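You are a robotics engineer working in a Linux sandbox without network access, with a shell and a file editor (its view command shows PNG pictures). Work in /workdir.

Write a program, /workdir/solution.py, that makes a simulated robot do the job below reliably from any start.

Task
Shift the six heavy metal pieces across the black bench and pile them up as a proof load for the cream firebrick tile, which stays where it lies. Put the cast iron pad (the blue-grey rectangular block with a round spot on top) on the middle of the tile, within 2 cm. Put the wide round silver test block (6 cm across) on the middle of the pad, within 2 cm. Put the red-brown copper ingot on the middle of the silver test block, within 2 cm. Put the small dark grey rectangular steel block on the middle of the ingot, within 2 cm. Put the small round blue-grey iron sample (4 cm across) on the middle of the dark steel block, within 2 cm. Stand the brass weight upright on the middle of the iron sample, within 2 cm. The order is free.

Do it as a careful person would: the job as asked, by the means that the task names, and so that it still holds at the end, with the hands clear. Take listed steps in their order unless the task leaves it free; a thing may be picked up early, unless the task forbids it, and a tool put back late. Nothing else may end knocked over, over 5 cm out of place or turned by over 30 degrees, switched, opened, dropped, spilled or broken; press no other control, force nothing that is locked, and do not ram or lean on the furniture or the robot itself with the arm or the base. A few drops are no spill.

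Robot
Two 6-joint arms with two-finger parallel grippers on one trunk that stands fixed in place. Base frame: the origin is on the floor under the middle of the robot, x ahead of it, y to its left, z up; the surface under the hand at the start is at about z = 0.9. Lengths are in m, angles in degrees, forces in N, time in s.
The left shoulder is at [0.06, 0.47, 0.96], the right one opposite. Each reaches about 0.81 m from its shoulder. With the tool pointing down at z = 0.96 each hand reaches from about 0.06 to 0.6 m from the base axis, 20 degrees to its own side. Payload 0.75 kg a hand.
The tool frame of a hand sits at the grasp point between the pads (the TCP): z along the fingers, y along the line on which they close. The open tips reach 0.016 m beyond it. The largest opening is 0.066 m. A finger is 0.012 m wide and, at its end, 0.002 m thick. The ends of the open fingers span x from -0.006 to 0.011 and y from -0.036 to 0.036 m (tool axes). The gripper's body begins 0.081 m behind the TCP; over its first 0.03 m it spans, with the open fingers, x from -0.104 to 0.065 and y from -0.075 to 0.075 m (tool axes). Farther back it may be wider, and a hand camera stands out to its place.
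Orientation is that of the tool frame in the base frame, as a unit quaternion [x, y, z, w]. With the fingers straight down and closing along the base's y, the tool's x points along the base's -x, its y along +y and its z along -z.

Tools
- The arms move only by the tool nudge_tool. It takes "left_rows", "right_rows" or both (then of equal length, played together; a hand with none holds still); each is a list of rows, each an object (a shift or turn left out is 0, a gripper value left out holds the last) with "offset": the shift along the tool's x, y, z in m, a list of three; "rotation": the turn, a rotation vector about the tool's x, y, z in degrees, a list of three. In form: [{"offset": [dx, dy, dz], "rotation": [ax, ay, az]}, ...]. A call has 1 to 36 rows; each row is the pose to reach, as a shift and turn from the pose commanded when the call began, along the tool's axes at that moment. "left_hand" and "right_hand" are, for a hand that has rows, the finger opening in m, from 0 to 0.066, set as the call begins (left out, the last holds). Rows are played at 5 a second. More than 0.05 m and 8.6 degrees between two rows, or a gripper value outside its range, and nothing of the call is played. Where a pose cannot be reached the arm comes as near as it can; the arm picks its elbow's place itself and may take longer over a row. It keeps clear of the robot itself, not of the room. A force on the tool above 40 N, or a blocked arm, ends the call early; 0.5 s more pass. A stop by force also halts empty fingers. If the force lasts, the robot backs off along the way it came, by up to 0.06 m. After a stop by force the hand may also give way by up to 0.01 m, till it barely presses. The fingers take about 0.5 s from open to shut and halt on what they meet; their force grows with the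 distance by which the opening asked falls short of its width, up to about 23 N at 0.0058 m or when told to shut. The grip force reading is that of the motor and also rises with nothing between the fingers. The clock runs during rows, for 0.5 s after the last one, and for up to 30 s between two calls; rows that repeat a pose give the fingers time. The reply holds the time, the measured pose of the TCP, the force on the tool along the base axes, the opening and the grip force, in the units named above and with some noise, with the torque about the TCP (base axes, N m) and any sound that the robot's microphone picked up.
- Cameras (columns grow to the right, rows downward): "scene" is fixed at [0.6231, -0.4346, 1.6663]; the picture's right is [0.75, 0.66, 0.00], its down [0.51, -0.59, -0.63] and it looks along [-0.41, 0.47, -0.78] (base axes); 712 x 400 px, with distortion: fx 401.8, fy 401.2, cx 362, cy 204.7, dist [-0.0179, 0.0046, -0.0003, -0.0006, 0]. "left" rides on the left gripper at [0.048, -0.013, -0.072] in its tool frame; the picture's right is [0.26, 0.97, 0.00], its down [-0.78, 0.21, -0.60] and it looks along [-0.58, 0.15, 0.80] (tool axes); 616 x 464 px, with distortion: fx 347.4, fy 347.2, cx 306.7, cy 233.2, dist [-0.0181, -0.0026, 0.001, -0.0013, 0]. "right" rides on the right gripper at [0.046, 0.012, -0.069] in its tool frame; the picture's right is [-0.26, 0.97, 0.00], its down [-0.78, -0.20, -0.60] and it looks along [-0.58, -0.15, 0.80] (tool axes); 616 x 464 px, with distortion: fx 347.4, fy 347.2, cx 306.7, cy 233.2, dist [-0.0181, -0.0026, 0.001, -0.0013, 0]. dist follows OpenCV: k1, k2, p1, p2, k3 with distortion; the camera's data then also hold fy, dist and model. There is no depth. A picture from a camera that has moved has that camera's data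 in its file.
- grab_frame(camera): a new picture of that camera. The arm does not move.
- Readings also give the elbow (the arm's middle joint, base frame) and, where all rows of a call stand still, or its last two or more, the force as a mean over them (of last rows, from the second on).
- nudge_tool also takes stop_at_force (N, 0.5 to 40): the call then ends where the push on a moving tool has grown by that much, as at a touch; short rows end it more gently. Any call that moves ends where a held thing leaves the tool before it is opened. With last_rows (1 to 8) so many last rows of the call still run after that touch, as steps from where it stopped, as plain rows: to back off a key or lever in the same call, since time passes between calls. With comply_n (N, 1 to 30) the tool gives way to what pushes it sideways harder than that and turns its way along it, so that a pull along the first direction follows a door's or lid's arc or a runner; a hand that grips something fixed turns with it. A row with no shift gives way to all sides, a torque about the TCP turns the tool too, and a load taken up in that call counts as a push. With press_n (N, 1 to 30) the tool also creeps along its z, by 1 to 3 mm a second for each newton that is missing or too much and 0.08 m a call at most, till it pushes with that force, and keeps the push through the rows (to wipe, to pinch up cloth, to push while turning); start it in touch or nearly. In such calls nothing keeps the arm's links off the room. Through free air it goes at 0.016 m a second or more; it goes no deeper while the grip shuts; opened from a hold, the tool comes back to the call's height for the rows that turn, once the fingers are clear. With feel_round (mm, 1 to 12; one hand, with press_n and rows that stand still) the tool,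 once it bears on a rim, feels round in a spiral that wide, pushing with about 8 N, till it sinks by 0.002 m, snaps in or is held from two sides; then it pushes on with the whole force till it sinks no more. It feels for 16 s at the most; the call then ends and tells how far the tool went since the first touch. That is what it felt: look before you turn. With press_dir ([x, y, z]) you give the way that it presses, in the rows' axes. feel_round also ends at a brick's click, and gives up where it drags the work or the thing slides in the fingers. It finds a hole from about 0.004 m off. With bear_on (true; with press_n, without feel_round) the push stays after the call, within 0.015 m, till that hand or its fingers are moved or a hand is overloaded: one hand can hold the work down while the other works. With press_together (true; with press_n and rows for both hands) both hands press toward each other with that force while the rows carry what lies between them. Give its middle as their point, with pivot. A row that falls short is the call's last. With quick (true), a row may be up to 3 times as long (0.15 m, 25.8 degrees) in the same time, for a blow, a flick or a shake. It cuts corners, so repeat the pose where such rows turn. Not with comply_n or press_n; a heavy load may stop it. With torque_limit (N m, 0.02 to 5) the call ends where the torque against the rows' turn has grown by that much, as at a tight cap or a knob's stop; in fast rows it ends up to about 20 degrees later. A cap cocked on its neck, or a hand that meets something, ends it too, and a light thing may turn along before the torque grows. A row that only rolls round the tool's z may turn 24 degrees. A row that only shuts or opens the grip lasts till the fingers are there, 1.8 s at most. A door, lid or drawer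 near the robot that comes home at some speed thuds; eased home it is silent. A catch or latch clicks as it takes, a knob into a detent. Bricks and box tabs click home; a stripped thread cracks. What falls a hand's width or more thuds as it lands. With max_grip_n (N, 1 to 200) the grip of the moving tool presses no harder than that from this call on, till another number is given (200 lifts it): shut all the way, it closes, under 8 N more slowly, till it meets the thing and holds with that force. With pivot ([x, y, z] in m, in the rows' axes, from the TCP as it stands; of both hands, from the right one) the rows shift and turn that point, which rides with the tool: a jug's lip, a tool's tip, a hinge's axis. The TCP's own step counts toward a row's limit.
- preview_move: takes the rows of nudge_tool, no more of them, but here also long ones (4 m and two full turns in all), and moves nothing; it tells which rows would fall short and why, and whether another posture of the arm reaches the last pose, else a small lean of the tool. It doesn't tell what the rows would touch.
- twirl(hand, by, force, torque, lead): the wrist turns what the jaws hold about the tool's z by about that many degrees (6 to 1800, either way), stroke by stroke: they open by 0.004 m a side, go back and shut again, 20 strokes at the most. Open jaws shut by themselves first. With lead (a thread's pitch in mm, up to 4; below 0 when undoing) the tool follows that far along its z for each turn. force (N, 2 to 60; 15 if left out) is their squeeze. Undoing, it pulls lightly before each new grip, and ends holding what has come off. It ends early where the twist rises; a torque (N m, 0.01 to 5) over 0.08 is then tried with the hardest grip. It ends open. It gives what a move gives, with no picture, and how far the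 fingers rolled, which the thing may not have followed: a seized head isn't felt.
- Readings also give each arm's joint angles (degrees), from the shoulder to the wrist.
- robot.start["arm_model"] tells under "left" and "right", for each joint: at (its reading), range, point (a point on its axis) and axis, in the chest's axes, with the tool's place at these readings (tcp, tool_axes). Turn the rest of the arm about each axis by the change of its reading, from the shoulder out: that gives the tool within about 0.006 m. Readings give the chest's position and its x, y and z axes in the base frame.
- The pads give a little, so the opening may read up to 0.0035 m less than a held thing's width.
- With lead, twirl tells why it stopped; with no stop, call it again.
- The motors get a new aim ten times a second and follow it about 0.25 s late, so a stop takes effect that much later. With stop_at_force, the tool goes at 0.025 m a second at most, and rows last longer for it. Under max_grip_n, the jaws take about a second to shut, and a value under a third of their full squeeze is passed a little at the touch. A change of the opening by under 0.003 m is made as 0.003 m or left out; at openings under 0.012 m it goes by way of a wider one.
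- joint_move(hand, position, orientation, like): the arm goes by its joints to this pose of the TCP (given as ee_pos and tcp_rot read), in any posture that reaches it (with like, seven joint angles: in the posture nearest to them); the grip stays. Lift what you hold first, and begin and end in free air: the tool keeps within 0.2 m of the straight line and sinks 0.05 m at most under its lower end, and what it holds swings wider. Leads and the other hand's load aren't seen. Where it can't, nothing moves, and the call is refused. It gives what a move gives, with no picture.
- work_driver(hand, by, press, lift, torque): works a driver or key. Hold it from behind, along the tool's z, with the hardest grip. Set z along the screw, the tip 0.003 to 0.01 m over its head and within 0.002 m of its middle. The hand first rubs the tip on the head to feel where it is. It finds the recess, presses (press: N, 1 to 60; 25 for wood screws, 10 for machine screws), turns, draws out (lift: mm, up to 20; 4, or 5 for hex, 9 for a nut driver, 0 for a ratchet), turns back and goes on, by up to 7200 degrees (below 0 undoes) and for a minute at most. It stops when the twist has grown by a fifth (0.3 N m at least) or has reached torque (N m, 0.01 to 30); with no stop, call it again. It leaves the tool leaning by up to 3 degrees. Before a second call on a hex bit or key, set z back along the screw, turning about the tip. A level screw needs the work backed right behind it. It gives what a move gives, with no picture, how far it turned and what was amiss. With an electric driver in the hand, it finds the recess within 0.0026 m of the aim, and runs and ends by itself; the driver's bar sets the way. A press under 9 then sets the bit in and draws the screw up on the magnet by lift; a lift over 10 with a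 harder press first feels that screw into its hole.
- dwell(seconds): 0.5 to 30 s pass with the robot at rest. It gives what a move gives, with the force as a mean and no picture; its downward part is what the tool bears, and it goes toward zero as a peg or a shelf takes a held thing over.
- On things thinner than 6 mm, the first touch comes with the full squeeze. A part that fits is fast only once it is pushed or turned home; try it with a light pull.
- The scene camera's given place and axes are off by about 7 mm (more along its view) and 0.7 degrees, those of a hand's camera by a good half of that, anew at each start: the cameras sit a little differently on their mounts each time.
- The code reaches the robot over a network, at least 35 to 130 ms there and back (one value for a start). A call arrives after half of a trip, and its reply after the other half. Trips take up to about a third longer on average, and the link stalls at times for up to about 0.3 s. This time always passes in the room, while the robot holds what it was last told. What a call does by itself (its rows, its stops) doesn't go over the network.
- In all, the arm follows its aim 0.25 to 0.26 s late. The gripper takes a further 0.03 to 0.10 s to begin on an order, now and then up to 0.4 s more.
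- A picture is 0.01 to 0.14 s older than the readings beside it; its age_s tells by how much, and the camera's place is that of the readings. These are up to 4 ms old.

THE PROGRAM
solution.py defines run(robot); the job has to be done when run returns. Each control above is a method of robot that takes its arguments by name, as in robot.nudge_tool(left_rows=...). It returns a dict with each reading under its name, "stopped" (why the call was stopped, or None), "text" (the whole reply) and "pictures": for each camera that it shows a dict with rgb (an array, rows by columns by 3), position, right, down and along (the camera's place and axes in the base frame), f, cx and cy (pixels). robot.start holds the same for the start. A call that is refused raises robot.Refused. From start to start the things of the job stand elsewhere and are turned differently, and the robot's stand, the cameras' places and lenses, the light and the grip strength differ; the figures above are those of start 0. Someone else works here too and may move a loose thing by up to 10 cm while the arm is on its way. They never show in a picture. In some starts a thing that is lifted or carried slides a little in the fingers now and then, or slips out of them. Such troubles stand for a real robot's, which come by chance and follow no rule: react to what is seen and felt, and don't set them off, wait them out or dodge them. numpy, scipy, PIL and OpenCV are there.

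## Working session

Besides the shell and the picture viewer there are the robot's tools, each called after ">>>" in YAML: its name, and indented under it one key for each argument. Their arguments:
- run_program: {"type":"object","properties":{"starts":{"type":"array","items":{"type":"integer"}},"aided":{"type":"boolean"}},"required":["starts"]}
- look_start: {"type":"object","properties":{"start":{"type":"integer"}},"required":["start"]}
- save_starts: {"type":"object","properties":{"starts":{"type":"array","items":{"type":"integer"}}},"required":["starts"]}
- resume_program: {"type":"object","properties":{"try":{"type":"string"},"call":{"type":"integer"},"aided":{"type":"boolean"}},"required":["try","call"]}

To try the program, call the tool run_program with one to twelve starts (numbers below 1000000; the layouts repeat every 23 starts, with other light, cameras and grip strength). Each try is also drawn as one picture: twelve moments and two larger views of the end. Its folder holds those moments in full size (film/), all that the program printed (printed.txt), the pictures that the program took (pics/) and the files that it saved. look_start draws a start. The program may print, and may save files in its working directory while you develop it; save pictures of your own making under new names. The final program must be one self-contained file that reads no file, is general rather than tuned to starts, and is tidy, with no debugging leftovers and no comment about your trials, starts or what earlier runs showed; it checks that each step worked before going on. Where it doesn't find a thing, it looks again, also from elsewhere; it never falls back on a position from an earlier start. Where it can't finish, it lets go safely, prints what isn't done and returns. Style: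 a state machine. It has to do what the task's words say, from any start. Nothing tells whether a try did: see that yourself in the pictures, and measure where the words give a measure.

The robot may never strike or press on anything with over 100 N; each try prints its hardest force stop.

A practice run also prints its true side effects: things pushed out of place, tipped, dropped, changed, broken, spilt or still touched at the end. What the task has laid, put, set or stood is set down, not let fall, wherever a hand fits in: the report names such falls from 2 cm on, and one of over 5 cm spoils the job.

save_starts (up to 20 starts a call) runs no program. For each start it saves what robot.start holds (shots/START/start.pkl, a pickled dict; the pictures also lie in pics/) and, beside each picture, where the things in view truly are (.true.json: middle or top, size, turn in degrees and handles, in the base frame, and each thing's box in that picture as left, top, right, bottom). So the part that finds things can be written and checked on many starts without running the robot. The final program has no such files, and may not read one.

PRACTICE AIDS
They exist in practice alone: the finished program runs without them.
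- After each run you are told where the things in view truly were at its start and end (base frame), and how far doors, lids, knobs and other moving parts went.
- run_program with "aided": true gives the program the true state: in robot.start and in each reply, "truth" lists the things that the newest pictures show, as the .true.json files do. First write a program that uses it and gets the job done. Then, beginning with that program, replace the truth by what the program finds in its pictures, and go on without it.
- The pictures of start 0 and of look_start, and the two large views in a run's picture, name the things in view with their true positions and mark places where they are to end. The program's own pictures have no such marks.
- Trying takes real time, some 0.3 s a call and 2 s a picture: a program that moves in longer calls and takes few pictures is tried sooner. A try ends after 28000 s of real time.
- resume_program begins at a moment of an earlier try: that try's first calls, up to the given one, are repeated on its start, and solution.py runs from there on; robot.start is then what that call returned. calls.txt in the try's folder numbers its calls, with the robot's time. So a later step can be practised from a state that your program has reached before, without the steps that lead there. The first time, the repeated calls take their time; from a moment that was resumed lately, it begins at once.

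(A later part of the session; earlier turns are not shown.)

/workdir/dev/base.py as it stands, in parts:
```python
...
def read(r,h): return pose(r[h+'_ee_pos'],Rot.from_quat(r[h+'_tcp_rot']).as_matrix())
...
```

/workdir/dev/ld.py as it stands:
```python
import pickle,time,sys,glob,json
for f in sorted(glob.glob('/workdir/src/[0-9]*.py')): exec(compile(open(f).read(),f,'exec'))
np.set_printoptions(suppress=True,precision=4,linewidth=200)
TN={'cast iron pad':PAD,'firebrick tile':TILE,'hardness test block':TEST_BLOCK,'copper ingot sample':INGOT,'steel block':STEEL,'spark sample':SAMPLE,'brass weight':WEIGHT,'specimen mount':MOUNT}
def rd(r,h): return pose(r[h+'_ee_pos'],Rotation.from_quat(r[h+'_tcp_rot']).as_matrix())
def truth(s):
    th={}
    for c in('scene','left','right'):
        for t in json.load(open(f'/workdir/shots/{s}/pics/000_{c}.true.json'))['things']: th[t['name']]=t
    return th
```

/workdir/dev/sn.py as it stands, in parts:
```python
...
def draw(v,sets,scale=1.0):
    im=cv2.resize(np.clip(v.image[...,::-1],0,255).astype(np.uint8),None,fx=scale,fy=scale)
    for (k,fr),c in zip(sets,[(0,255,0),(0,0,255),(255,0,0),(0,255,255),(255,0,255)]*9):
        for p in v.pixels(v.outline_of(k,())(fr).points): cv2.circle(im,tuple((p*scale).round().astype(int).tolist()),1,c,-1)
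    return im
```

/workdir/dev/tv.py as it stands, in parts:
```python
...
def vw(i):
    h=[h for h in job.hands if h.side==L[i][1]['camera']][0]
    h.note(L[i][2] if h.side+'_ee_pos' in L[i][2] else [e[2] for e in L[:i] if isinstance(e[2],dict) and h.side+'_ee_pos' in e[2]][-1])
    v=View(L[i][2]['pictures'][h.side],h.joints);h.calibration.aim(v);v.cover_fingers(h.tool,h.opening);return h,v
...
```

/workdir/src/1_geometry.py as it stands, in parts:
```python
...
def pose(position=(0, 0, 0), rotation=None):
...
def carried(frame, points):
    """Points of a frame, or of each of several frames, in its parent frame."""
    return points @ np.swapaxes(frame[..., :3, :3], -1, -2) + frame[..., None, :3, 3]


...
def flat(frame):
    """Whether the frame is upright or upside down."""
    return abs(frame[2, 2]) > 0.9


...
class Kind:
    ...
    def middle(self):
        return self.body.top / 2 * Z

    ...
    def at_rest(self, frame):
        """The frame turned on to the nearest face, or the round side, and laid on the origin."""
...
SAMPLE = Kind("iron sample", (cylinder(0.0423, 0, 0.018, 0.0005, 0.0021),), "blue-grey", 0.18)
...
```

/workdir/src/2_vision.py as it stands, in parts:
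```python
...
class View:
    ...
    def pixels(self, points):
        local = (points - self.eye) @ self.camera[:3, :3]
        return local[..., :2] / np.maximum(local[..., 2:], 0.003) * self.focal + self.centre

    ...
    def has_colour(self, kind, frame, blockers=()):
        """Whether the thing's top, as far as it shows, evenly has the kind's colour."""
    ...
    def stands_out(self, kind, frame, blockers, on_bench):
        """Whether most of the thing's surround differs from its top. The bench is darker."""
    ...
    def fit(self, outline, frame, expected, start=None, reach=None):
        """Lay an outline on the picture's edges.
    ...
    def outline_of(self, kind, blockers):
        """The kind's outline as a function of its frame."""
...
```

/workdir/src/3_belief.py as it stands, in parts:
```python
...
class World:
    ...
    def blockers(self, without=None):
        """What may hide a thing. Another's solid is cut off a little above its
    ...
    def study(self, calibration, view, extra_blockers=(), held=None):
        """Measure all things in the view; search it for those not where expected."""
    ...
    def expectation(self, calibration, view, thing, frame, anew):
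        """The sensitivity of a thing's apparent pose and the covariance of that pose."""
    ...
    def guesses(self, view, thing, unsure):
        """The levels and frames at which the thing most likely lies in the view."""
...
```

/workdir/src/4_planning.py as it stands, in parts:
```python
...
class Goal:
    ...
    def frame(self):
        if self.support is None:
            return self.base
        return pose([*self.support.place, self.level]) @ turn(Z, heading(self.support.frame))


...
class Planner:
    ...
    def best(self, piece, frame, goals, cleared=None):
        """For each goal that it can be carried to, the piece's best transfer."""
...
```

```bash
cd /workdir; cat src/6_job.py; cat dev/sab.py; cat dev/tail.py
```

```text
# ------------------------------------------------------------------ the job

class State(Enum):
    SURVEY = auto()
    CHOOSE = auto()
    SEARCH = auto()
    APPROACH = auto()
    GRIP = auto()
    DRAG = auto()
    LIFT = auto()
    PUT_BACK = auto()
    CARRY = auto()
    PUT_ASIDE = auto()
    SET_DOWN = auto()
    RELEASE = auto()
    RECOVER = auto()
    INSPECT = auto()
    GIVE_UP = auto()
    FINISH = auto()
    DONE = auto()


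class Job:
    """The state machine. Each state is a method that returns the next state."""
    # Views from in front of the bench: the tool's y, its yaw and its tilt.
    TOURS = {"right": ((-0.28, 5, -28), (-0.25, 45, -35), (-0.20, 45, -8), (-0.15, 30, -26), (-0.10, 45, -8),
                       (-0.05, 15, -26)),
             "left": ((0.15, -45, -8), (0.05, -45, -8), (0.0, -30, -26), (0.10, -15, -26), (0.25, -45, -17))}
    CLEAR_X, CLEAR_Z = 0.195, 1.16
    CENTRED, ACCEPTED = 0.009, 0.016
    MOST_STEPS, STEPS_TO_QUIT = 260, 25

    def __init__(self, robot):
        self.robot = robot
        self.world = World()
        self.hands = [Hand(robot, side, self.world) for side in ("right", "left")]
        self.planner = Planner(self.world, self.hands)
        self.hand = self.hands[0]
        self.previous = self.transfer = self.sought = self.held = None
        self.placings = Counter()
        self.surveys = self.unconfirmed = self.dead_ends = 0
        self.inspected = self.quitting = False

    def run(self, state=State.SURVEY):
        for step in range(self.MOST_STEPS + self.STEPS_TO_QUIT):
            if state is State.DONE:
                break
            if step == self.MOST_STEPS:
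                state = self.setback("The job takes too many tries.", State.GIVE_UP)
            try:
                following = getattr(self, state.name.lower())()
            except Halted as reason:
                following = self.setback(f"A move has ended early: {reason}", State.RECOVER)
            self.previous, state = state, following
        self.report()

    @staticmethod
    def setback(message, state):
        print(message)
        return state

    # ---- what the states share

    @property
    def piece(self):
        return self.transfer.piece

    def pile(self):
        """The tile and the pieces that are in their places on it."""
        things = [self.world.things[kind] for kind in PILE]
        count = 1
        for lower, upper in zip(things, things[1:]):
            tolerance = self.ACCEPTED if self.placings[upper] > 1 or self.world.lying_on(upper) else self.CENTRED
            if not (lower.known and upper.known and flat(upper.frame) and abs(upper.level - lower.top) < 0.001
                    and np.linalg.norm(upper.place - lower.place) < tolerance):
                break
            count += 1
        return things[:count]

    def look(self):
        """Take a picture; measure the held piece and all else that it shows."""
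        hand = self.hand
        view = hand.photograph()
        if self.held is None:
            return self.world.study(hand.calibration, view)
        grip = fit_held(view, hand.tool, self.piece.kind, self.held)
        if grip is not None:
            self.held = grip
        frame = hand.tool @ np.linalg.inv(self.held)
        solids = [placed(part.solid(-0.002), frame) for part in self.piece.kind.parts]
        sights = self.world.study(hand.calibration, view, solids, self.piece)
        return {**sights, self.piece.kind: Sight.MISSING if grip is None else Sight.SEEN}

    def travel(self, target, opening=FULL_OPENING):
        """Take the hand there on a free path; tells whether there was one."""
        hand = self.hand
        space = Space(self.world, hand.arm)
        if self.held is None:
            path, pace = space.route(hand.tool, target, opening), BRISK
        else:
            load = load_of(self.piece.kind, self.held)
            path, pace, opening = space.route(hand.tool, target, hand.opening, load), LOADED, None
        if path is not None:
            hand.move(path, pace, opening)
        return path is not None

    def rest_pose(self, hand):
        return pose((self.CLEAR_X + 0.05, 1.06 * hand.arm.shoulder[1], self.CLEAR_Z)) @ pointing_down(0, 0)

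    def park(self):
        if not (self.hand.parked or self.travel(self.rest_pose(self.hand))):
            raise Halted("there is no free way to the hand's rest")
        self.hand.parked = True

    def change_to(self, hand):
        if hand is not self.hand:
            self.park()
            self.hand = hand

    def look_at(self, point, used):
        """Look at a point from a place not yet used. Gives the sights, or None if there is no such place."""
        for hand in sorted(self.hands, key=lambda hand: hand is not self.hand):
            mount = hand.calibration.mount()
            for tool in viewpoints(Space(self.world, hand.arm), mount, point, hand.tool, used)[:3]:
                self.change_to(hand)
                if self.travel(tool):
                    used.append((tool @ mount)[:3, 3])
                    return self.look()
        return None

    def holding(self):
        """Whether the fingers stand as far apart as the piece is wide."""
        width = grip_width(self.piece.kind, self.transfer.pick.grip)
        return -0.006 < finger_gap(self.hand.opening) - width < 0.004

    # ---- the states

    def survey(self):
        """Picture the bench from in front of it with one hand after the other."""
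        views = {hand: [] for hand in self.hands}
        for hand in self.hands:
            views[hand].append(hand.photograph())
            y = np.clip(hand.tool[1, 3], *(hand.arm.shoulder[1] + [-0.3, 0.3]))
            hand.jump(pose((self.CLEAR_X, y, self.CLEAR_Z)) @ pointing_down(0, 0))
        for hand, other in (self.hands[::-1], self.hands):
            other.move([self.rest_pose(other)], BRISK, FULL_OPENING)
            other.parked = True
            for y, yaw, tilt in self.TOURS[hand.side]:
                turned = pointing_down((yaw + 8 * self.surveys) * DEG, (tilt + 4 * self.surveys) * DEG)
                hand.move([pose((self.CLEAR_X, y - 0.03 * self.surveys, self.CLEAR_Z)) @ turned], BRISK, FULL_OPENING)
                views[hand].append(hand.photograph())
        self.hand = self.hands[0]
        self.surveys += 1
        ready = all([hand.calibration.find_mount(views[hand]) for hand in self.hands])
        for hand in self.hands:
            ready &= self.world.survey(hand.calibration, views[hand])
        if ready and self.world.microscope_known:
            return State.CHOOSE
        return self.setback("The survey has not shown enough.", State.SURVEY if self.surveys < 3 else State.GIVE_UP)

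    def choose(self):
        """Decide on the next transfer, once all that it depends on has been seen."""
        if self.quitting:
            return State.FINISH
        pile = self.pile()
        rest = [self.world.things[kind] for kind in PILE[len(pile):]]
        for thing in (pile[-1], *rest):
            if not thing.known or thing.doubts > 0 and thing in (pile[-1], *rest[:1]):
                self.sought = thing
                return State.SEARCH
        if not rest:
            return State.FINISH if self.inspected else State.INSPECT
        in_the_way = [thing for thing in self.world.lying_on(pile[-1]) + self.world.lying_on(rest[0])
                      if thing is not rest[0]]
        if in_the_way:
            piece = max(in_the_way, key=lambda thing: thing.level)
            transfers = self.planner.best(piece, piece.frame, self.planner.spots(piece))
            self.transfer = min(transfers, key=by_cost, default=None)
        else:
            piece = rest[0]
            self.transfer = self.planner.next_transfer(piece, Goal(pile[-1]))
        if self.transfer is not None:
            return State.APPROACH
        self.dead_ends += 1
        self.sought = piece
        return self.setback(f"There is no way to move the {piece.kind.name}.",
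                            State.SEARCH if self.dead_ends < 4 else State.GIVE_UP)

    def search(self):
        """Look for a thing where it was last, and then all over the bench."""
        thing, used = self.sought, []
        thing.may_be_tipped = thing.kind in PILE[1:]
        spots = self.world.open_spots()
        if thing.known:
            spots.sort(key=lambda spot: np.linalg.norm(spot[:2] - thing.place))
            for _ in range(3):
                sights = self.look_at(np.r_[thing.place, thing.top], used)
                if sights and sights[thing.kind] is Sight.SEEN:
                    return State.CHOOSE
            thing.known = False
        for spot in 2 * spots:
            self.look_at(spot, used)
            if thing.known:
                return State.CHOOSE
        return self.setback(f"The {thing.kind.name} is nowhere to be seen.", State.GIVE_UP)

    def approach(self):
        """Bring the open fingers round the piece, with a look at each stage."""
        hand, piece, pick = self.transfer.hand, self.piece, self.transfer.pick
        planned = self.transfer.start
        self.change_to(hand)
        if not self.travel(shifted(planned @ pick.grip, pick.hover), pick.opening):
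            self.planner.note_failure(self.transfer)
            return self.setback(f"There is no free way to the {piece.kind.name}.", State.CHOOSE)
        tips = carried(planned @ pick.grip, np.array([[0.004, 0, 0.016]]))[0, 2]
        near = min(0.6, (piece.body_top - tips + 0.008) / pick.hover[2])
        trouble = self.check_piece(planned, True)
        for share in (near, 0):
            if trouble is None:
                target = shifted(piece.frame @ pick.grip, share * pick.hover)
                hand.move([target], GENTLE, free=share > 0)
                if share == 0 and hand.miss(target) @ unit(pick.hover) < -0.005:
                    self.planner.note_failure(self.transfer)
                    trouble = f"The fingers have not got round the {piece.kind.name}."
                    break
                trouble = self.check_piece(planned, False)
            if trouble is None:
                hand.settle(shifted(piece.frame @ pick.grip, share * pick.hover), 0.0015 if share else 0.0025)
        if trouble is None:
            return State.GRIP
        hand.move([shifted(planned @ pick.grip, pick.hover)], GENTLE)
        return self.setback(trouble, State.CHOOSE)

    def check_piece(self, planned, must_show):
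        """Look at the piece, and tell what speaks against going on, if anything."""
        piece, pick = self.piece, self.transfer.pick
        sight = self.look()[piece.kind]
        if (gap_between(planned, piece.frame) > [0.012, 10 * DEG]).any():
            return f"The {piece.kind.name} lies elsewhere than planned."
        if (sight is Sight.MISSING or must_show and sight is not Sight.SEEN) and self.unconfirmed < 2:
            self.unconfirmed += 1
            piece.doubts += 1
            if self.unconfirmed > 1:
                self.planner.note_failure(self.transfer)
            return f"The {piece.kind.name} does not show where it is expected."
        space = Space(self.world, self.hand.arm, piece)
        stroke = sweep((piece.frame @ pick.grip)[None], pick.hover)
        if (space.arm_gaps(stroke, pick.opening) < space.needed - 0.0025).any():
            return f"There is no room for the fingers at the {piece.kind.name}."
        return None

    def grip(self):
        hand, pick = self.hand, self.transfer.pick
        grip = np.linalg.inv(self.piece.frame) @ hand.tool
        hand.set_opening(0.0)
        if not self.holding():
            hand.set_opening(pick.opening)
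            hand.move([shifted(hand.tool, pick.hover)], GENTLE)
            self.planner.note_failure(self.transfer)
            self.piece.doubts += 1
            return self.setback(f"The fingers have not closed on the {self.piece.kind.name}.", State.CHOOSE)
        across = pick.grip[:3, 1]
        point = carried(grip, GRIP_POINT[None])[0]
        self.held = shifted(grip, -(point @ across) * across)
        self.transfer = replace(self.transfer, start=self.piece.frame)
        self.piece.known, self.unconfirmed = False, 0
        return State.DRAG if self.transfer.dragged else State.LIFT

    def drag(self):
        self.hand.move([shifted(self.hand.tool, self.transfer.pick.stroke)], SLIDING, free=False)
        return State.RELEASE

    def lift(self):
        hand, name = self.hand, self.piece.kind.name
        hand.calibration.load = self.piece.kind.mass
        target = shifted(hand.tool, self.transfer.pick.stroke)
        hand.move([target], GENTLE)
        if not self.holding():
            return self.setback(f"The {name} has not come up.", State.RECOVER)
        if hand.miss(target)[2] > ABOVE / 2:
            return self.setback(f"The arm has not raised the {name}.", State.PUT_BACK)
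        self.look()
        return State.CARRY

    def put_back(self):
        """The piece has not come away: leave it where it lay, to plan anew."""
        hand, transfer = self.hand, self.transfer
        self.planner.note_failure(transfer)
        if not transfer.dragged:
            burden = hand.arm.burden(hand.joints, self.piece.kind.mass)
            hand.arm.strength = np.clip(burden - 0.2, 10.6, hand.arm.strength)
            hand.move([transfer.start @ self.held], GENTLE, free=False)
        self.transfer = replace(transfer, goal=self.origin(),
                                setting=Setting(np.eye(4), transfer.pick.opening, transfer.pick.hover))
        return State.RELEASE

    def origin(self):
        """Where the held piece has come from."""
        return Goal(base=self.transfer.start, base_level=self.piece.level)

    def target(self, height=0.0):
        """The tool's pose with the held piece this high over its goal."""
        return shifted(self.transfer.end @ self.held, height * Z)

    def bring_over(self, goal):
        """Carry the piece till it hangs over the goal; tells whether there was a way."""
        hand = self.hand
        setting = best_setting(Space(self.world, hand.arm), self.piece.kind, self.held, goal, hand.tool)
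        if setting is None:
            return False
        self.transfer = replace(self.transfer, goal=goal, setting=setting)
        return self.travel(self.target(ABOVE))

    def carry(self):
        if not self.quitting and self.bring_over(self.transfer.goal):
            return State.SET_DOWN
        self.planner.note_failure(self.transfer)
        return self.setback(f"The {self.piece.kind.name} can't be taken to its goal.", State.PUT_ASIDE)

    def put_aside(self):
        """Take the held piece to a free place on the bench instead."""
        hand, kind = self.hand, self.piece.kind
        frame = hand.tool @ np.linalg.inv(self.held)
        goals = sorted(self.planner.spots(self.piece), key=lambda goal: gap_between(goal.base, frame)[0])
        if any(self.bring_over(goal) for goal in (*goals, self.origin())):
            return State.SET_DOWN
        descent = line(hand.tool, on_level(hand.tool, BENCH), 0.002, DEG)
        gaps = Space(self.world, hand.arm).all_gaps(descent, hand.opening, load_of(kind, self.held))
        hand.move([descent[np.argmax(gaps.min(axis=1) < 0.005)]], GENTLE)
        hand.lower_to_touch(0.03)
        setting = Setting(np.eye(4), release_opening(kind, self.held), HOVER * Z)
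        self.transfer = replace(self.transfer, goal=Goal(base=frame), setting=setting)
        return State.RELEASE

    def set_down(self):
        """Bring the piece down in stages, and last by feel."""
        hand, name, support = self.hand, self.piece.kind.name, self.transfer.goal.support
        for height in (0.012, 0.004):
            if not self.holding():
                return self.setback(f"The {name} has left the fingers.", State.RECOVER)
            planned = self.target()
            sights = self.look()
            if support and sights[support.kind] is Sight.MISSING and support.doubts > 1:
                hand.move([shifted(planned, ABOVE * Z)], GENTLE)
                return self.setback(f"The {support.kind.name} does not show under the {name}.", State.PUT_ASIDE)
            if (gap_between(planned, self.target()) > [0.015, 12 * DEG]).any():
                hand.move([shifted(planned, ABOVE * Z)], GENTLE)
                return self.setback(f"The {name} hangs otherwise than planned.", State.CARRY)
            hand.move([self.target(height)], GENTLE)
            hand.settle(self.target(height), 0.0015)
        if not hand.lower_to_touch(0.016):
            hand.move([self.target(ABOVE)], GENTLE)
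            if support:
                support.doubts += 1
            return self.setback(f"Nothing bears the {name} where it should.", State.PUT_ASIDE)
        return State.RELEASE

    def let_go(self, level, deviation):
        """Note that the piece is no longer held, and about where it lies."""
        self.piece.put(self.hand.tool @ np.linalg.inv(self.held), level, deviation)
        self.piece.doubts = 1
        self.held, self.hand.calibration.load, self.inspected = None, 0.0, False

    def release(self):
        hand, transfer = self.hand, self.transfer
        self.let_go(transfer.goal.level, 0.003)
        self.placings[self.piece] += transfer.goal.support is not None
        hand.set_opening(transfer.setting.opening)
        hand.move([shifted(hand.tool, transfer.setting.retreat)], GENTLE)
        self.look()
        return State.CHOOSE

    def recover(self):
        """After a stop: find out whether the piece is still held, and back away from what is near."""
        hand = self.hand
        if self.held is not None and not self.holding():
            print(f"The {self.piece.kind.name} has slipped out.")
            self.let_go(BENCH, 0.01)
        hand.anchor()
        if self.held is not None and self.previous in (State.DRAG, State.LIFT):
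            return State.PUT_BACK
        space = Space(self.world, hand.arm)
        load = None if self.held is None else load_of(self.piece.kind, self.held)
        near = (space.all_gaps(hand.tool[None], hand.opening, load) < space.passing).any()
        if near and self.previous is not State.RECOVER:
            ways = ABOVE * np.array([-hand.tool[:3, 2], Z])
            costs = space.stroke_costs(sweep(np.array([hand.tool] * 2), ways), hand.opening, load)
            hand.move([shifted(hand.tool, ways[costs.argmin()])], GENTLE, free=False)
        if not (self.world.microscope_known or self.quitting):
            return State.SURVEY
        return State.CHOOSE if self.held is None else State.CARRY

    def inspect(self):
        """Look at the whole pile from the side before calling the job done."""
        top = self.pile()[-1]
        self.look_at(np.r_[top.place, top.level], [])
        self.inspected = True
        return State.CHOOSE

    def give_up(self):
        self.quitting = True
        return State.FINISH if self.held is None else State.PUT_ASIDE

    def finish(self):
        self.park()
        return State.DONE

    def report(self):
        missing = [kind.name for kind in PILE[len(self.pile()):]]
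        print("Not on the pile: " + ", ".join(missing) + "." if missing else "The pile is complete.")


def run(robot):
    Job(robot).run()

# ---- dev: lay pieces on their side on purpose, then forget about it
def main(rec):
    job = Job(rec); rng = np.random.default_rng(int(1e4 * rec.start['left_ee_pos'][0])); todo = {TEST_BLOCK: 1, STEEL: 1, SAMPLE: 1, WEIGHT: 1}
    nt, rel = Planner.next_transfer, Job.release
    def next_transfer(self, piece, goal):
        if todo.get(piece.kind, 0) > 0 and flat(piece.frame):
            T = piece.kind.tumbles()[:36]; spots = self.spots(piece)
            goals = [Goal(base=spots[rng.integers(len(spots))].base @ T[rng.integers(len(T))]) for _ in range(14)]
            ok = [t for t in self.best(piece, piece.frame, goals) if t.cost < 12 and (piece.kind.body.round or abs(t.end[2, 1]) > .999)]
            if ok: D('  SABOTAGE'); return ok[0]
        return nt(self, piece, goal)
    def release(self):
        was = flat(self.transfer.start); out = rel(self); p = self.piece
        if not upright(p.frame) and not self.transfer.goal.support and (was or flat(p.frame)):
            todo[p.kind] = 0; D('  FORGET', p.kind.name, 1000 * p.place, p.frame[:3, 2].round(2) * 10)
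            p.put(pose([*(p.place + rng.normal(0, .02, 2)), 0]), BENCH, 0.01); p.doubts = 1
        return out
    Planner.next_transfer, Job.release = next_transfer, release
    job.run()


# ---- development only
import pickle, time, traceback
np.set_printoptions(suppress=True, precision=1, linewidth=200)
class Rec:
    def __init__(s, r): s.r = r; s.start = r.start; s.Refused = r.Refused; s.log = [('start', {}, r.start)]
    def __getattr__(s, n):
        def f(**k):
            if len(s.log) > 900: raise SystemError('call budget')
            try: out = getattr(s.r, n)(**k)
            except s.Refused as e: s.log.append((n, k, str(e))); raise
            s.log.append((n, k, out)); return out
        return f
TRACE = []; LAG = []; SNAPS = {}
def D(*a): TRACE.append(' '.join(map(str, a)))
def instrument():
    global fit_held
    def wrap(name):
        f = getattr(Job, name)
        def g(self):
            SNAPS.setdefault((len(self.robot.log) - 1, name), snap(self)); D('==', name, '#%d' % len(self.robot.log), 't=%.0f' % max([e[2].get('time_s', 0) for e in self.robot.log[-4:] if isinstance(e[2], dict)] + [0])); out = f(self)
            if name == 'choose' and out is State.APPROACH:
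                t = self.transfer; T = t.piece.frame @ t.pick.grip
                D('  plan', t.piece.kind.name, t.hand.side, 'cost %.1f' % t.cost, 'yaw %.0f tilt %.0f' % (np.arctan2(-T[0, 1], T[1, 1]) / DEG, np.arcsin(-t.pick.grip[2, 0]) / DEG), 'imb %.1f open %.0f' % (imbalance(t.piece.kind, t.pick.grip), 1000 * t.pick.opening), 'stroke', 1000 * t.pick.stroke, 'to', t.goal.support.kind.name if t.goal.support else 1000 * t.goal.base[:2, 3], '' if upright(t.start) and upright(t.end) else 'TIPPED %s -> %s lean %.0f %.0f.' % (t.start[:3, 2].round(2), t.end[:3, 2].round(2), np.arccos(-T[2, 2]) / DEG, np.arccos(-(t.end @ t.pick.grip)[2, 2]) / DEG))
            if name == 'search': D('  found', self.sought.kind.name, self.sought.known, 1000 * np.r_[self.sought.place, self.sought.level], 10 * self.sought.frame[:3, 2])
            if name in ('survey', 'inspect'): D('  world', *['%s %s' % (t.kind.name.split()[0], 1000 * np.r_[t.place, t.level]) for t in self.world.known()], 1000 * self.world.microscope)
            return out
        setattr(Job, name, g)
    for s in State:
        if s is not State.DONE: wrap(s.name.lower())
    sb = Job.setback
    def setback(self, m, s): D('!!', m); return sb(m, s)
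    Job.setback = setback
    lk = Job.look
    def look(self):
        rel = lambda: {t: carried(np.linalg.inv(self.hand.tool), t.frame[None, :3, 3])[0] for t in self.world.known()}
        a = rel(); g = self.held; s = lk(self); b = rel()
        o = ['%s:%s%s' % (k.name[:3] + k.name.split()[-1][:1], v.name[0], '%.1f' % (1000 * np.linalg.norm(b[t] - a[t])) if t in a and t in b and v is Sight.SEEN else '') for k, v in s.items() if v is not Sight.OUT_OF_VIEW for t in [self.world.things[k]]]
        D('  look#%d' % (len(self.robot.log) - 1), *o, '' if g is None else 'grip %s' % (twist_between(np.linalg.inv(g), np.linalg.inv(self.held)) * np.repeat([1000, 1 / DEG], 3)))
        return s
    Job.look = look
    mv = Hand.move
    def move(self, path, pace, opening=None, free=True):
        mv(self, path, pace, opening, free); D('  move', self.side[0], len(path), 'to', 1000 * path[-1][:3, 3], 'miss', 1000 * self.miss(path[-1]), 'ang %.1f' % (gap_between(self.tool, path[-1])[1] / DEG))
    Hand.move = move
    pr = Hand.follow
    def play_rows(self, tools, idle, opening, free):
        before = self.joints; pr(self, tools, idle, opening, free)
        LAG.append((self.side, before, tools[-1], self.play, self.calibration.load, self.arm.solve(self.command), self.joints, free, self.arm.torques(self.joints, self.calibration.load)))
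    Hand.follow = play_rows
    lo = Hand.lower_to_touch
    def lower(self, reach):
        a = self.tool; n = len(self.robot.log); out = lo(self, reach); D('  lowered', 1000 * (self.tool - a)[:3, 3], 'steps', len(self.robot.log) - n, out); return out
    Hand.lower_to_touch = lower
    so = Hand.set_opening
    def set_opening(self, o):
        a = self.tool; so(self, o); D('  opening %.1f -> %.1f' % (1000 * o, 1000 * self.opening), 'moved', 1000 * (self.tool - a)[:3, 3])
    Hand.set_opening = set_opening
def main(rec): Job(rec).run()
def run(robot):
    instrument(); rec = Rec(robot)
    try: main(rec)
    except Exception: D(traceback.format_exc()); print(traceback.format_exc()[-700:])
    finally:
        open('trace.txt', 'w').write('\n'.join(TRACE) + '\n'); pickle.dump(rec.log, open('log.pkl', 'wb')); pickle.dump(LAG, open('lag.pkl', 'wb')); pickle.dump(SNAPS, open('snaps.pkl', 'wb'))
import io, base64, zlib
KINDS = {k.name: k for k in PILE + (MOUNT,)}
class Pk(pickle.Pickler):
    def persistent_id(s, o):
        if isinstance(o, Kind) and KINDS.get(o.name) is o: return 'K' + o.name
        if hasattr(o, 'Refused') and not isinstance(o, type): return 'R'
        if isinstance(o, type) and globals().get(o.__name__) is o: return 'C' + o.__name__
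def snap(job):
    b = io.BytesIO(); Pk(b).dump(job.__dict__); return b.getvalue()
def unsnap(data, robot):
    class U(pickle.Unpickler):
        def persistent_load(s, i): return robot if i == 'R' else KINDS[i[1:]] if i[0] == 'K' else globals()[i[1:]]
    job = Job.__new__(Job); job.__dict__.update(U(io.BytesIO(data)).load()); return job
```

```bash
cd /workdir; export OMP_NUM_THREADS=1 OPENBLAS_NUM_THREADS=1; ls runs/011_start3; tail -5 runs/011_start3/printed.txt; cat dev/sn.py; grep -n "grab" runs/011_start3/calls.txt | sed -n 30,80p; ls runs | tail -30
```

```text
calls.txt
film
film.png
lag.pkl
log.pkl
pics
printed.txt
snaps.pkl
solution.py
trace.txt
A move has ended early: row 20 steps farther than a row can; nothing moved
A move has ended early: row 20 steps farther than a row can; nothing moved
A move has ended early: row 20 steps farther than a row can; nothing moved
The iron sample is nowhere to be seen.
Not on the pile: iron sample, brass weight.
# load a Job snapshot offline: job=load(run,call,state)
exec(open('/workdir/dev/ld.py').read());exec(open('/workdir/dev/tail.py').read())
import __main__
class Fake:
    class Refused(Exception): pass
def load(run,call,state):
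    S=pickle.load(open(f'/workdir/runs/{run}/snaps.pkl','rb'))
    if (call,state) not in S: print([k for k in S if abs(k[0]-call)<25])
    return unsnap(S[call,state],Fake())
def logof(run): return pickle.load(open(f'/workdir/runs/{run}/log.pkl','rb'))
def viewof(job,L,i,hand=None):
    hand=hand or [h for h in job.hands if h.side==L[i][1]['camera']][0]
    j=max(k for k in range(i) if isinstance(L[k][2],dict) and hand.side+'_ee_pos' in L[k][2] and L[k][0]!='grab_frame')
    hand.note(L[j][2]);v=View(L[i][2]['pictures'][hand.side],hand.joints);hand.calibration.aim(v);v.cover_fingers(hand.tool,hand.opening);return v
def draw(v,sets,scale=1.0):
    im=cv2.resize(np.clip(v.image[...,::-1],0,255).astype(np.uint8),None,fx=scale,fy=scale)
    for (k,fr),c in zip(sets,[(0,255,0),(0,0,255),(255,0,0),(0,255,255),(255,0,255)]*9):
        for p in v.pixels(v.outline_of(k,())(fr).points): cv2.circle(im,tuple((p*scale).round().astype(int).tolist()),1,c,-1)
    return im
83:83 145.0 s grab_frame
86:86 148.0 s grab_frame
89:89 151.5 s grab_frame
91:91 154.9 s grab_frame
94:94 157.9 s grab_frame
101:101 167.5 s grab_frame
105:105 184.9 s grab_frame
107:107 187.5 s grab_frame
109:109 189.1 s grab_frame
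112:112 192.8 s grab_frame
114:114 199.9 s grab_frame
116:116 201.7 s grab_frame
123:123 210.9 s grab_frame
127:127 231.6 s grab_frame
129:129 234.0 s grab_frame
131:131 235.7 s grab_frame
140:140 266.8 s grab_frame
145:145 290.5 s grab_frame
147:147 292.9 s grab_frame
152:152 298.2 s grab_frame
161:161 326.3 s grab_frame
165:165 334.1 s grab_frame
169:169 339.8 s grab_frame
173:173 345.6 s grab_frame
181:181 383.3 s grab_frame
185:185 400.2 s grab_frame
187:187 404.2 s grab_frame
190:190 414.4 s grab_frame
192:192 420.7 s grab_frame
194:194 427.3 s grab_frame
197:197 439.2 s grab_frame
203:203 469.1 s grab_frame
207:207 488.9 s grab_frame
211:211 503.4 s grab_frame
216:216 526.4 s grab_frame
218:218 534.2 s grab_frame
222:222 548.9 s grab_frame
229:229 588.6 s grab_frame
234:234 611.0 s grab_frame
236:236 618.0 s grab_frame
238:238 622.1 s grab_frame
240:240 629.8 s grab_frame
243:243 645.3 s grab_frame
248:248 670.0 s grab_frame
255:255 701.4 s grab_frame
259:259 719.3 s grab_frame
261:261 724.1 s grab_frame
263:263 729.6 s grab_frame
015_start5
015_start8
016_start12
017_start12
018_start11
018_start12
018_start14
018_start20
018_start21
018_start22
019_start10
019_start13
019_start15
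019_start16
019_start17
019_start18
019_start19
019_start9
020_start23
020_start24
020_start25
020_start26
020_start27
020_start28
020_start29
020_start30
020_start31
020_start32
020_start33
020_start34
```

```bash
cd /workdir; export OMP_NUM_THREADS=1 OPENBLAS_NUM_THREADS=1; time python dev/tv.py 011_start3 146 12; ls runs/011_start3/pics | head -3
```

```text
True
True
147 SEEN [288.6 145.7] 0.9 [-0.  0. 10.] 1.3s
    free fit top 1.00 con 0.82 [ 0.   0.  -0.   0.   0.2  8.9] [ 0.2  0.  57.3]
152 SEEN [288.7 145.8] 0.9 [ 0.  0. 10.] 3.2s
    free fit top 1.00 con 0.81 [-0.  -0.1  0.1 -0.1  0.1  7.6] [ 0.1  0.1 57.3]
161 OUT_OF_VIEW [288.7 145.8] 0.9 [ 0.  0. 10.] 0.4s
166 SEEN [302.7 145.3] 0.9 [-9.9  1.7 -0. ] 0.4s
    free fit top 0.83 con 0.58 [ 0.6  0.1 -1.2 -0.4 -2.1 -0.2] [-56.4  10.   -2.1]
171 SEEN [302.4 146.1] 0.9 [-9.8  1.8  0. ] 0.4s
    free fit top 0.83 con 0.59 [ 0.4 -0.1 -0.3 -0.4 -2.3  0. ] [-56.3  10.4  -2.3]
176 SEEN [302.3 146.1] 0.9 [-9.9  1.6 -0. ] 0.4s
    free fit top 0.89 con 0.59 [ 0.8 -0.  -0.5 -0.4 -2.5 -1. ] [-56.4  10.   -2.5]
184 OUT_OF_VIEW [302.3 146.1] 0.9 [-9.9  1.6 -0. ] 1.7s
188 OUT_OF_VIEW [302.2 146. ] 0.9 [-9.9  1.6 -0. ] 1.0s
190 OUT_OF_VIEW [302.2 145.9] 0.9 [-9.9  1.6 -0. ] 1.4s
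193 OUT_OF_VIEW [302.3 145.8] 0.9 [-9.9  1.6 -0. ] 1.6s
195 OUT_OF_VIEW [302.2 145.9] 0.9 [-9.9  1.6 -0. ] 1.6s
197 SEEN [302.2 138.7] 0.9 [-9.9  1.1  0. ] 1.2s
    free fit top 0.91 con 0.69 [-1.1  2.2  0.   0.6  5.4 -0.5] [-56.6   7.    5.4]
000_left.json
000_left.png
000_right.json
real	0m31.237s
user	0m30.604s
sys	0m0.571s
```

```bash
cd /workdir; export OMP_NUM_THREADS=1 OPENBLAS_NUM_THREADS=1; cat > dev/tv2.py <<'EOF'
exec(open('/workdir/dev/tv.py').read().split("t=w.things[SAMPLE]")[0])
t=w.things[SAMPLE];ims=[]
for i in [166,176,184,188,190,193,195,197]:
    h,v=vw(i)
    if i==166: t.known=False;t.may_be_tipped=True
    s=w.study(h.calibration,v)
    print(i,s[SAMPLE].name,1000*t.place,t.level,t.frame[:3,2]*10)
    p=v.pixels(carried(t.frame,SAMPLE.middle[None]))[0]; sc=4
    im=draw(v,[(SAMPLE,t.frame)],sc); im=cv2.copyMakeBorder(im,400,400,400,400,cv2.BORDER_CONSTANT)
    c=np.clip((p*sc).astype(int),0,np.array(v.size)*sc)+400
    ims.append(im[c[1]-200:c[1]+200,c[0]-200:c[0]+200])
cv2.imwrite('/workdir/dev/m1.png',np.vstack([np.hstack(ims[i:i+4]) for i in range(0,len(ims),4)]))
EOF
python dev/tv2.py 011_start3 166
```

```text
True
True
166 SEEN [303. 145.] 0.9 [-9.8  1.7  0. ]
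176 SEEN [303.  145.4] 0.9 [-9.9  1.7  0. ]
184 MISSING [302.9 145.3] 0.9 [-9.9  1.7  0. ]
188 MISSING [302.9 145.2] 0.9 [-9.9  1.7  0. ]
190 MISSING [302.9 145.1] 0.9 [-9.9  1.7  0. ]
193 MISSING [302.9 145. ] 0.9 [-9.9  1.7  0. ]
195 OUT_OF_VIEW [302.9 145.1] 0.9 [-9.9  1.7  0. ]
197 SEEN [302. 145.] 0.9 [-9.9  1.7  0. ]
```

View /workdir/dev/m1.png

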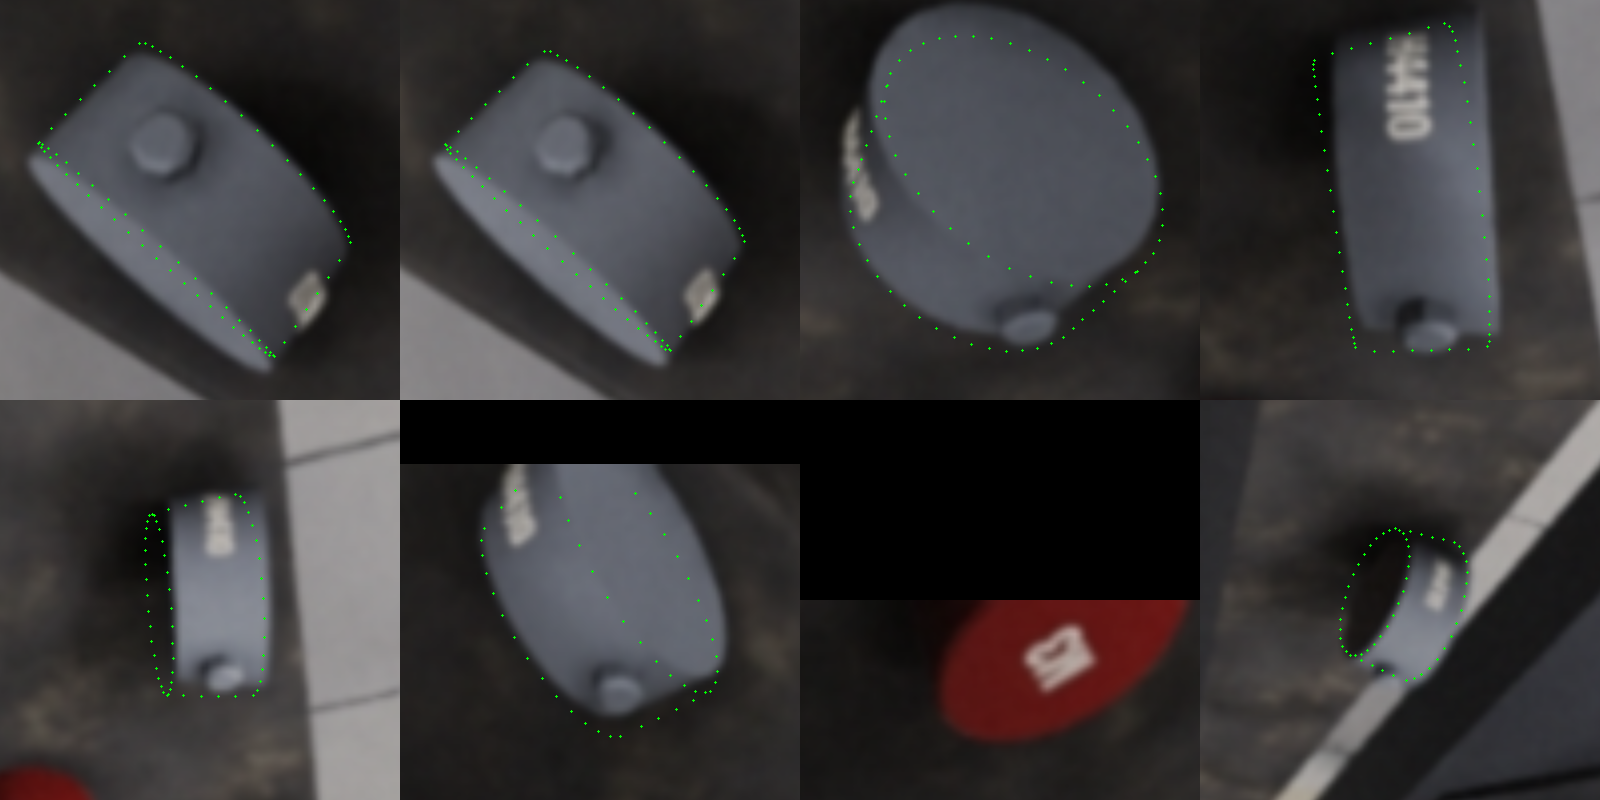

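```bash
cd /workdir; export OMP_NUM_THREADS=1 OPENBLAS_NUM_THREADS=1; cat > dev/tv2.py <<'EOF'
exec(open('/workdir/dev/tv.py').read().split("t=w.things[SAMPLE]")[0])
t=w.things[SAMPLE];ims=[];kind=SAMPLE
for i in [161,166,176,184,188,190,193,197]:
    h,v=vw(i);t.known=False;t.may_be_tipped=False
    s=w.study(h.calibration,v);t.may_be_tipped=True
    print(i);bl=w.blockers(t);ol=v.outline_of(kind,bl);best=None
    for level,start in w.guesses(v,t,False):
        if flat(start) or np.linalg.norm(start[:2,3]-[.3,.145])>.03: continue
        frame = pose([*start[:2, 3], level]) @ kind.at_rest(start)
        ex=w.expectation(h.calibration,v,t,frame,True)[1]
        reach = int(np.clip(1.5 / np.linalg.norm(start[:3, 3] - v.eye), 5, 16))
        f=v.fit(ol,frame,ex,start,reach)
        if f is None: print('  none');continue
        print('  ',1000*start[:2,3],10*start[:3,2],'->',1000*f.frame[:3,3],10*f.frame[:3,2],'top %.2f con %.2f sur %.1f share %.2f col %s out %s'%(f.top_match,f.contour_match,f.surprise,f.share,v.has_colour(kind,f.frame,bl),v.stands_out(kind,f.frame,bl,True)))
        if best is None or f.both>best.both: best=f
    p=v.pixels(np.array([[.293,.147,.92]]))[0]; sc=4
    im=draw(v,[(SAMPLE,best.frame)] if best else [],sc); im=cv2.copyMakeBorder(im,400,400,400,400,cv2.BORDER_CONSTANT)
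    c=np.clip((p*sc).astype(int),0,np.array(v.size)*sc)+400
    ims.append(im[c[1]-200:c[1]+200,c[0]-200:c[0]+200])
cv2.imwrite('/workdir/dev/m1.png',np.vstack([np.hstack(ims[i:i+4]) for i in range(0,len(ims),4)]))
EOF
python dev/tv2.py 011_start3 161
```

```text
True
True
161
   [299.3 144.3] [-9.8  1.7  0. ] -> [298.6 144.4 922.3] [-9.9  1.6  0. ] top 0.38 con 0.48 sur 0.4 share 1.00 col True out True
166
   [301.3 144.3] [-9.8  1.7  0. ] -> [302.9 144.8 918.4] [-9.9  1.5  0. ] top 1.00 con 0.55 sur 0.9 share 1.00 col True out True
176
   [301.3 144.3] [-9.8  1.7  0. ] -> [302.5 144.8 919. ] [-9.9  1.5  0. ] top 0.96 con 0.58 sur 0.7 share 1.00 col True out True
184
   [296.9 140.8] [-9.4  3.4  0. ] -> [298.  142.9 921.6] [-9.9  1.3  0.1] top 0.46 con 0.67 sur 1.8 share 1.00 col False out True
188
190
   [299.4 144.3] [-9.8  1.7  0. ] -> [299.3 145.8 920. ] [-10.    0.8   0.1] top 0.33 con 0.37 sur 0.8 share 1.00 col True out True
   [300.5 150.9] [ -0. -10.   0.] -> [299.8 151.3 922.8] [  0.3 -10.    0. ] top 0.25 con 0.38 sur 0.6 share 1.00 col False out True
193
197
   [299.5 151.9] [-10.   0.   0.] -> [301.1 141.2 921.6] [-9.9  1.2  0. ] top 0.79 con 0.67 sur 0.4 share 1.00 col True out True
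   [299. 131.] [-9.4 -3.4  0. ] -> [301.4 130.9 921. ] [-10.   -0.5   0. ] top 0.68 con 0.40 sur 0.5 share 1.00 col True out True
```

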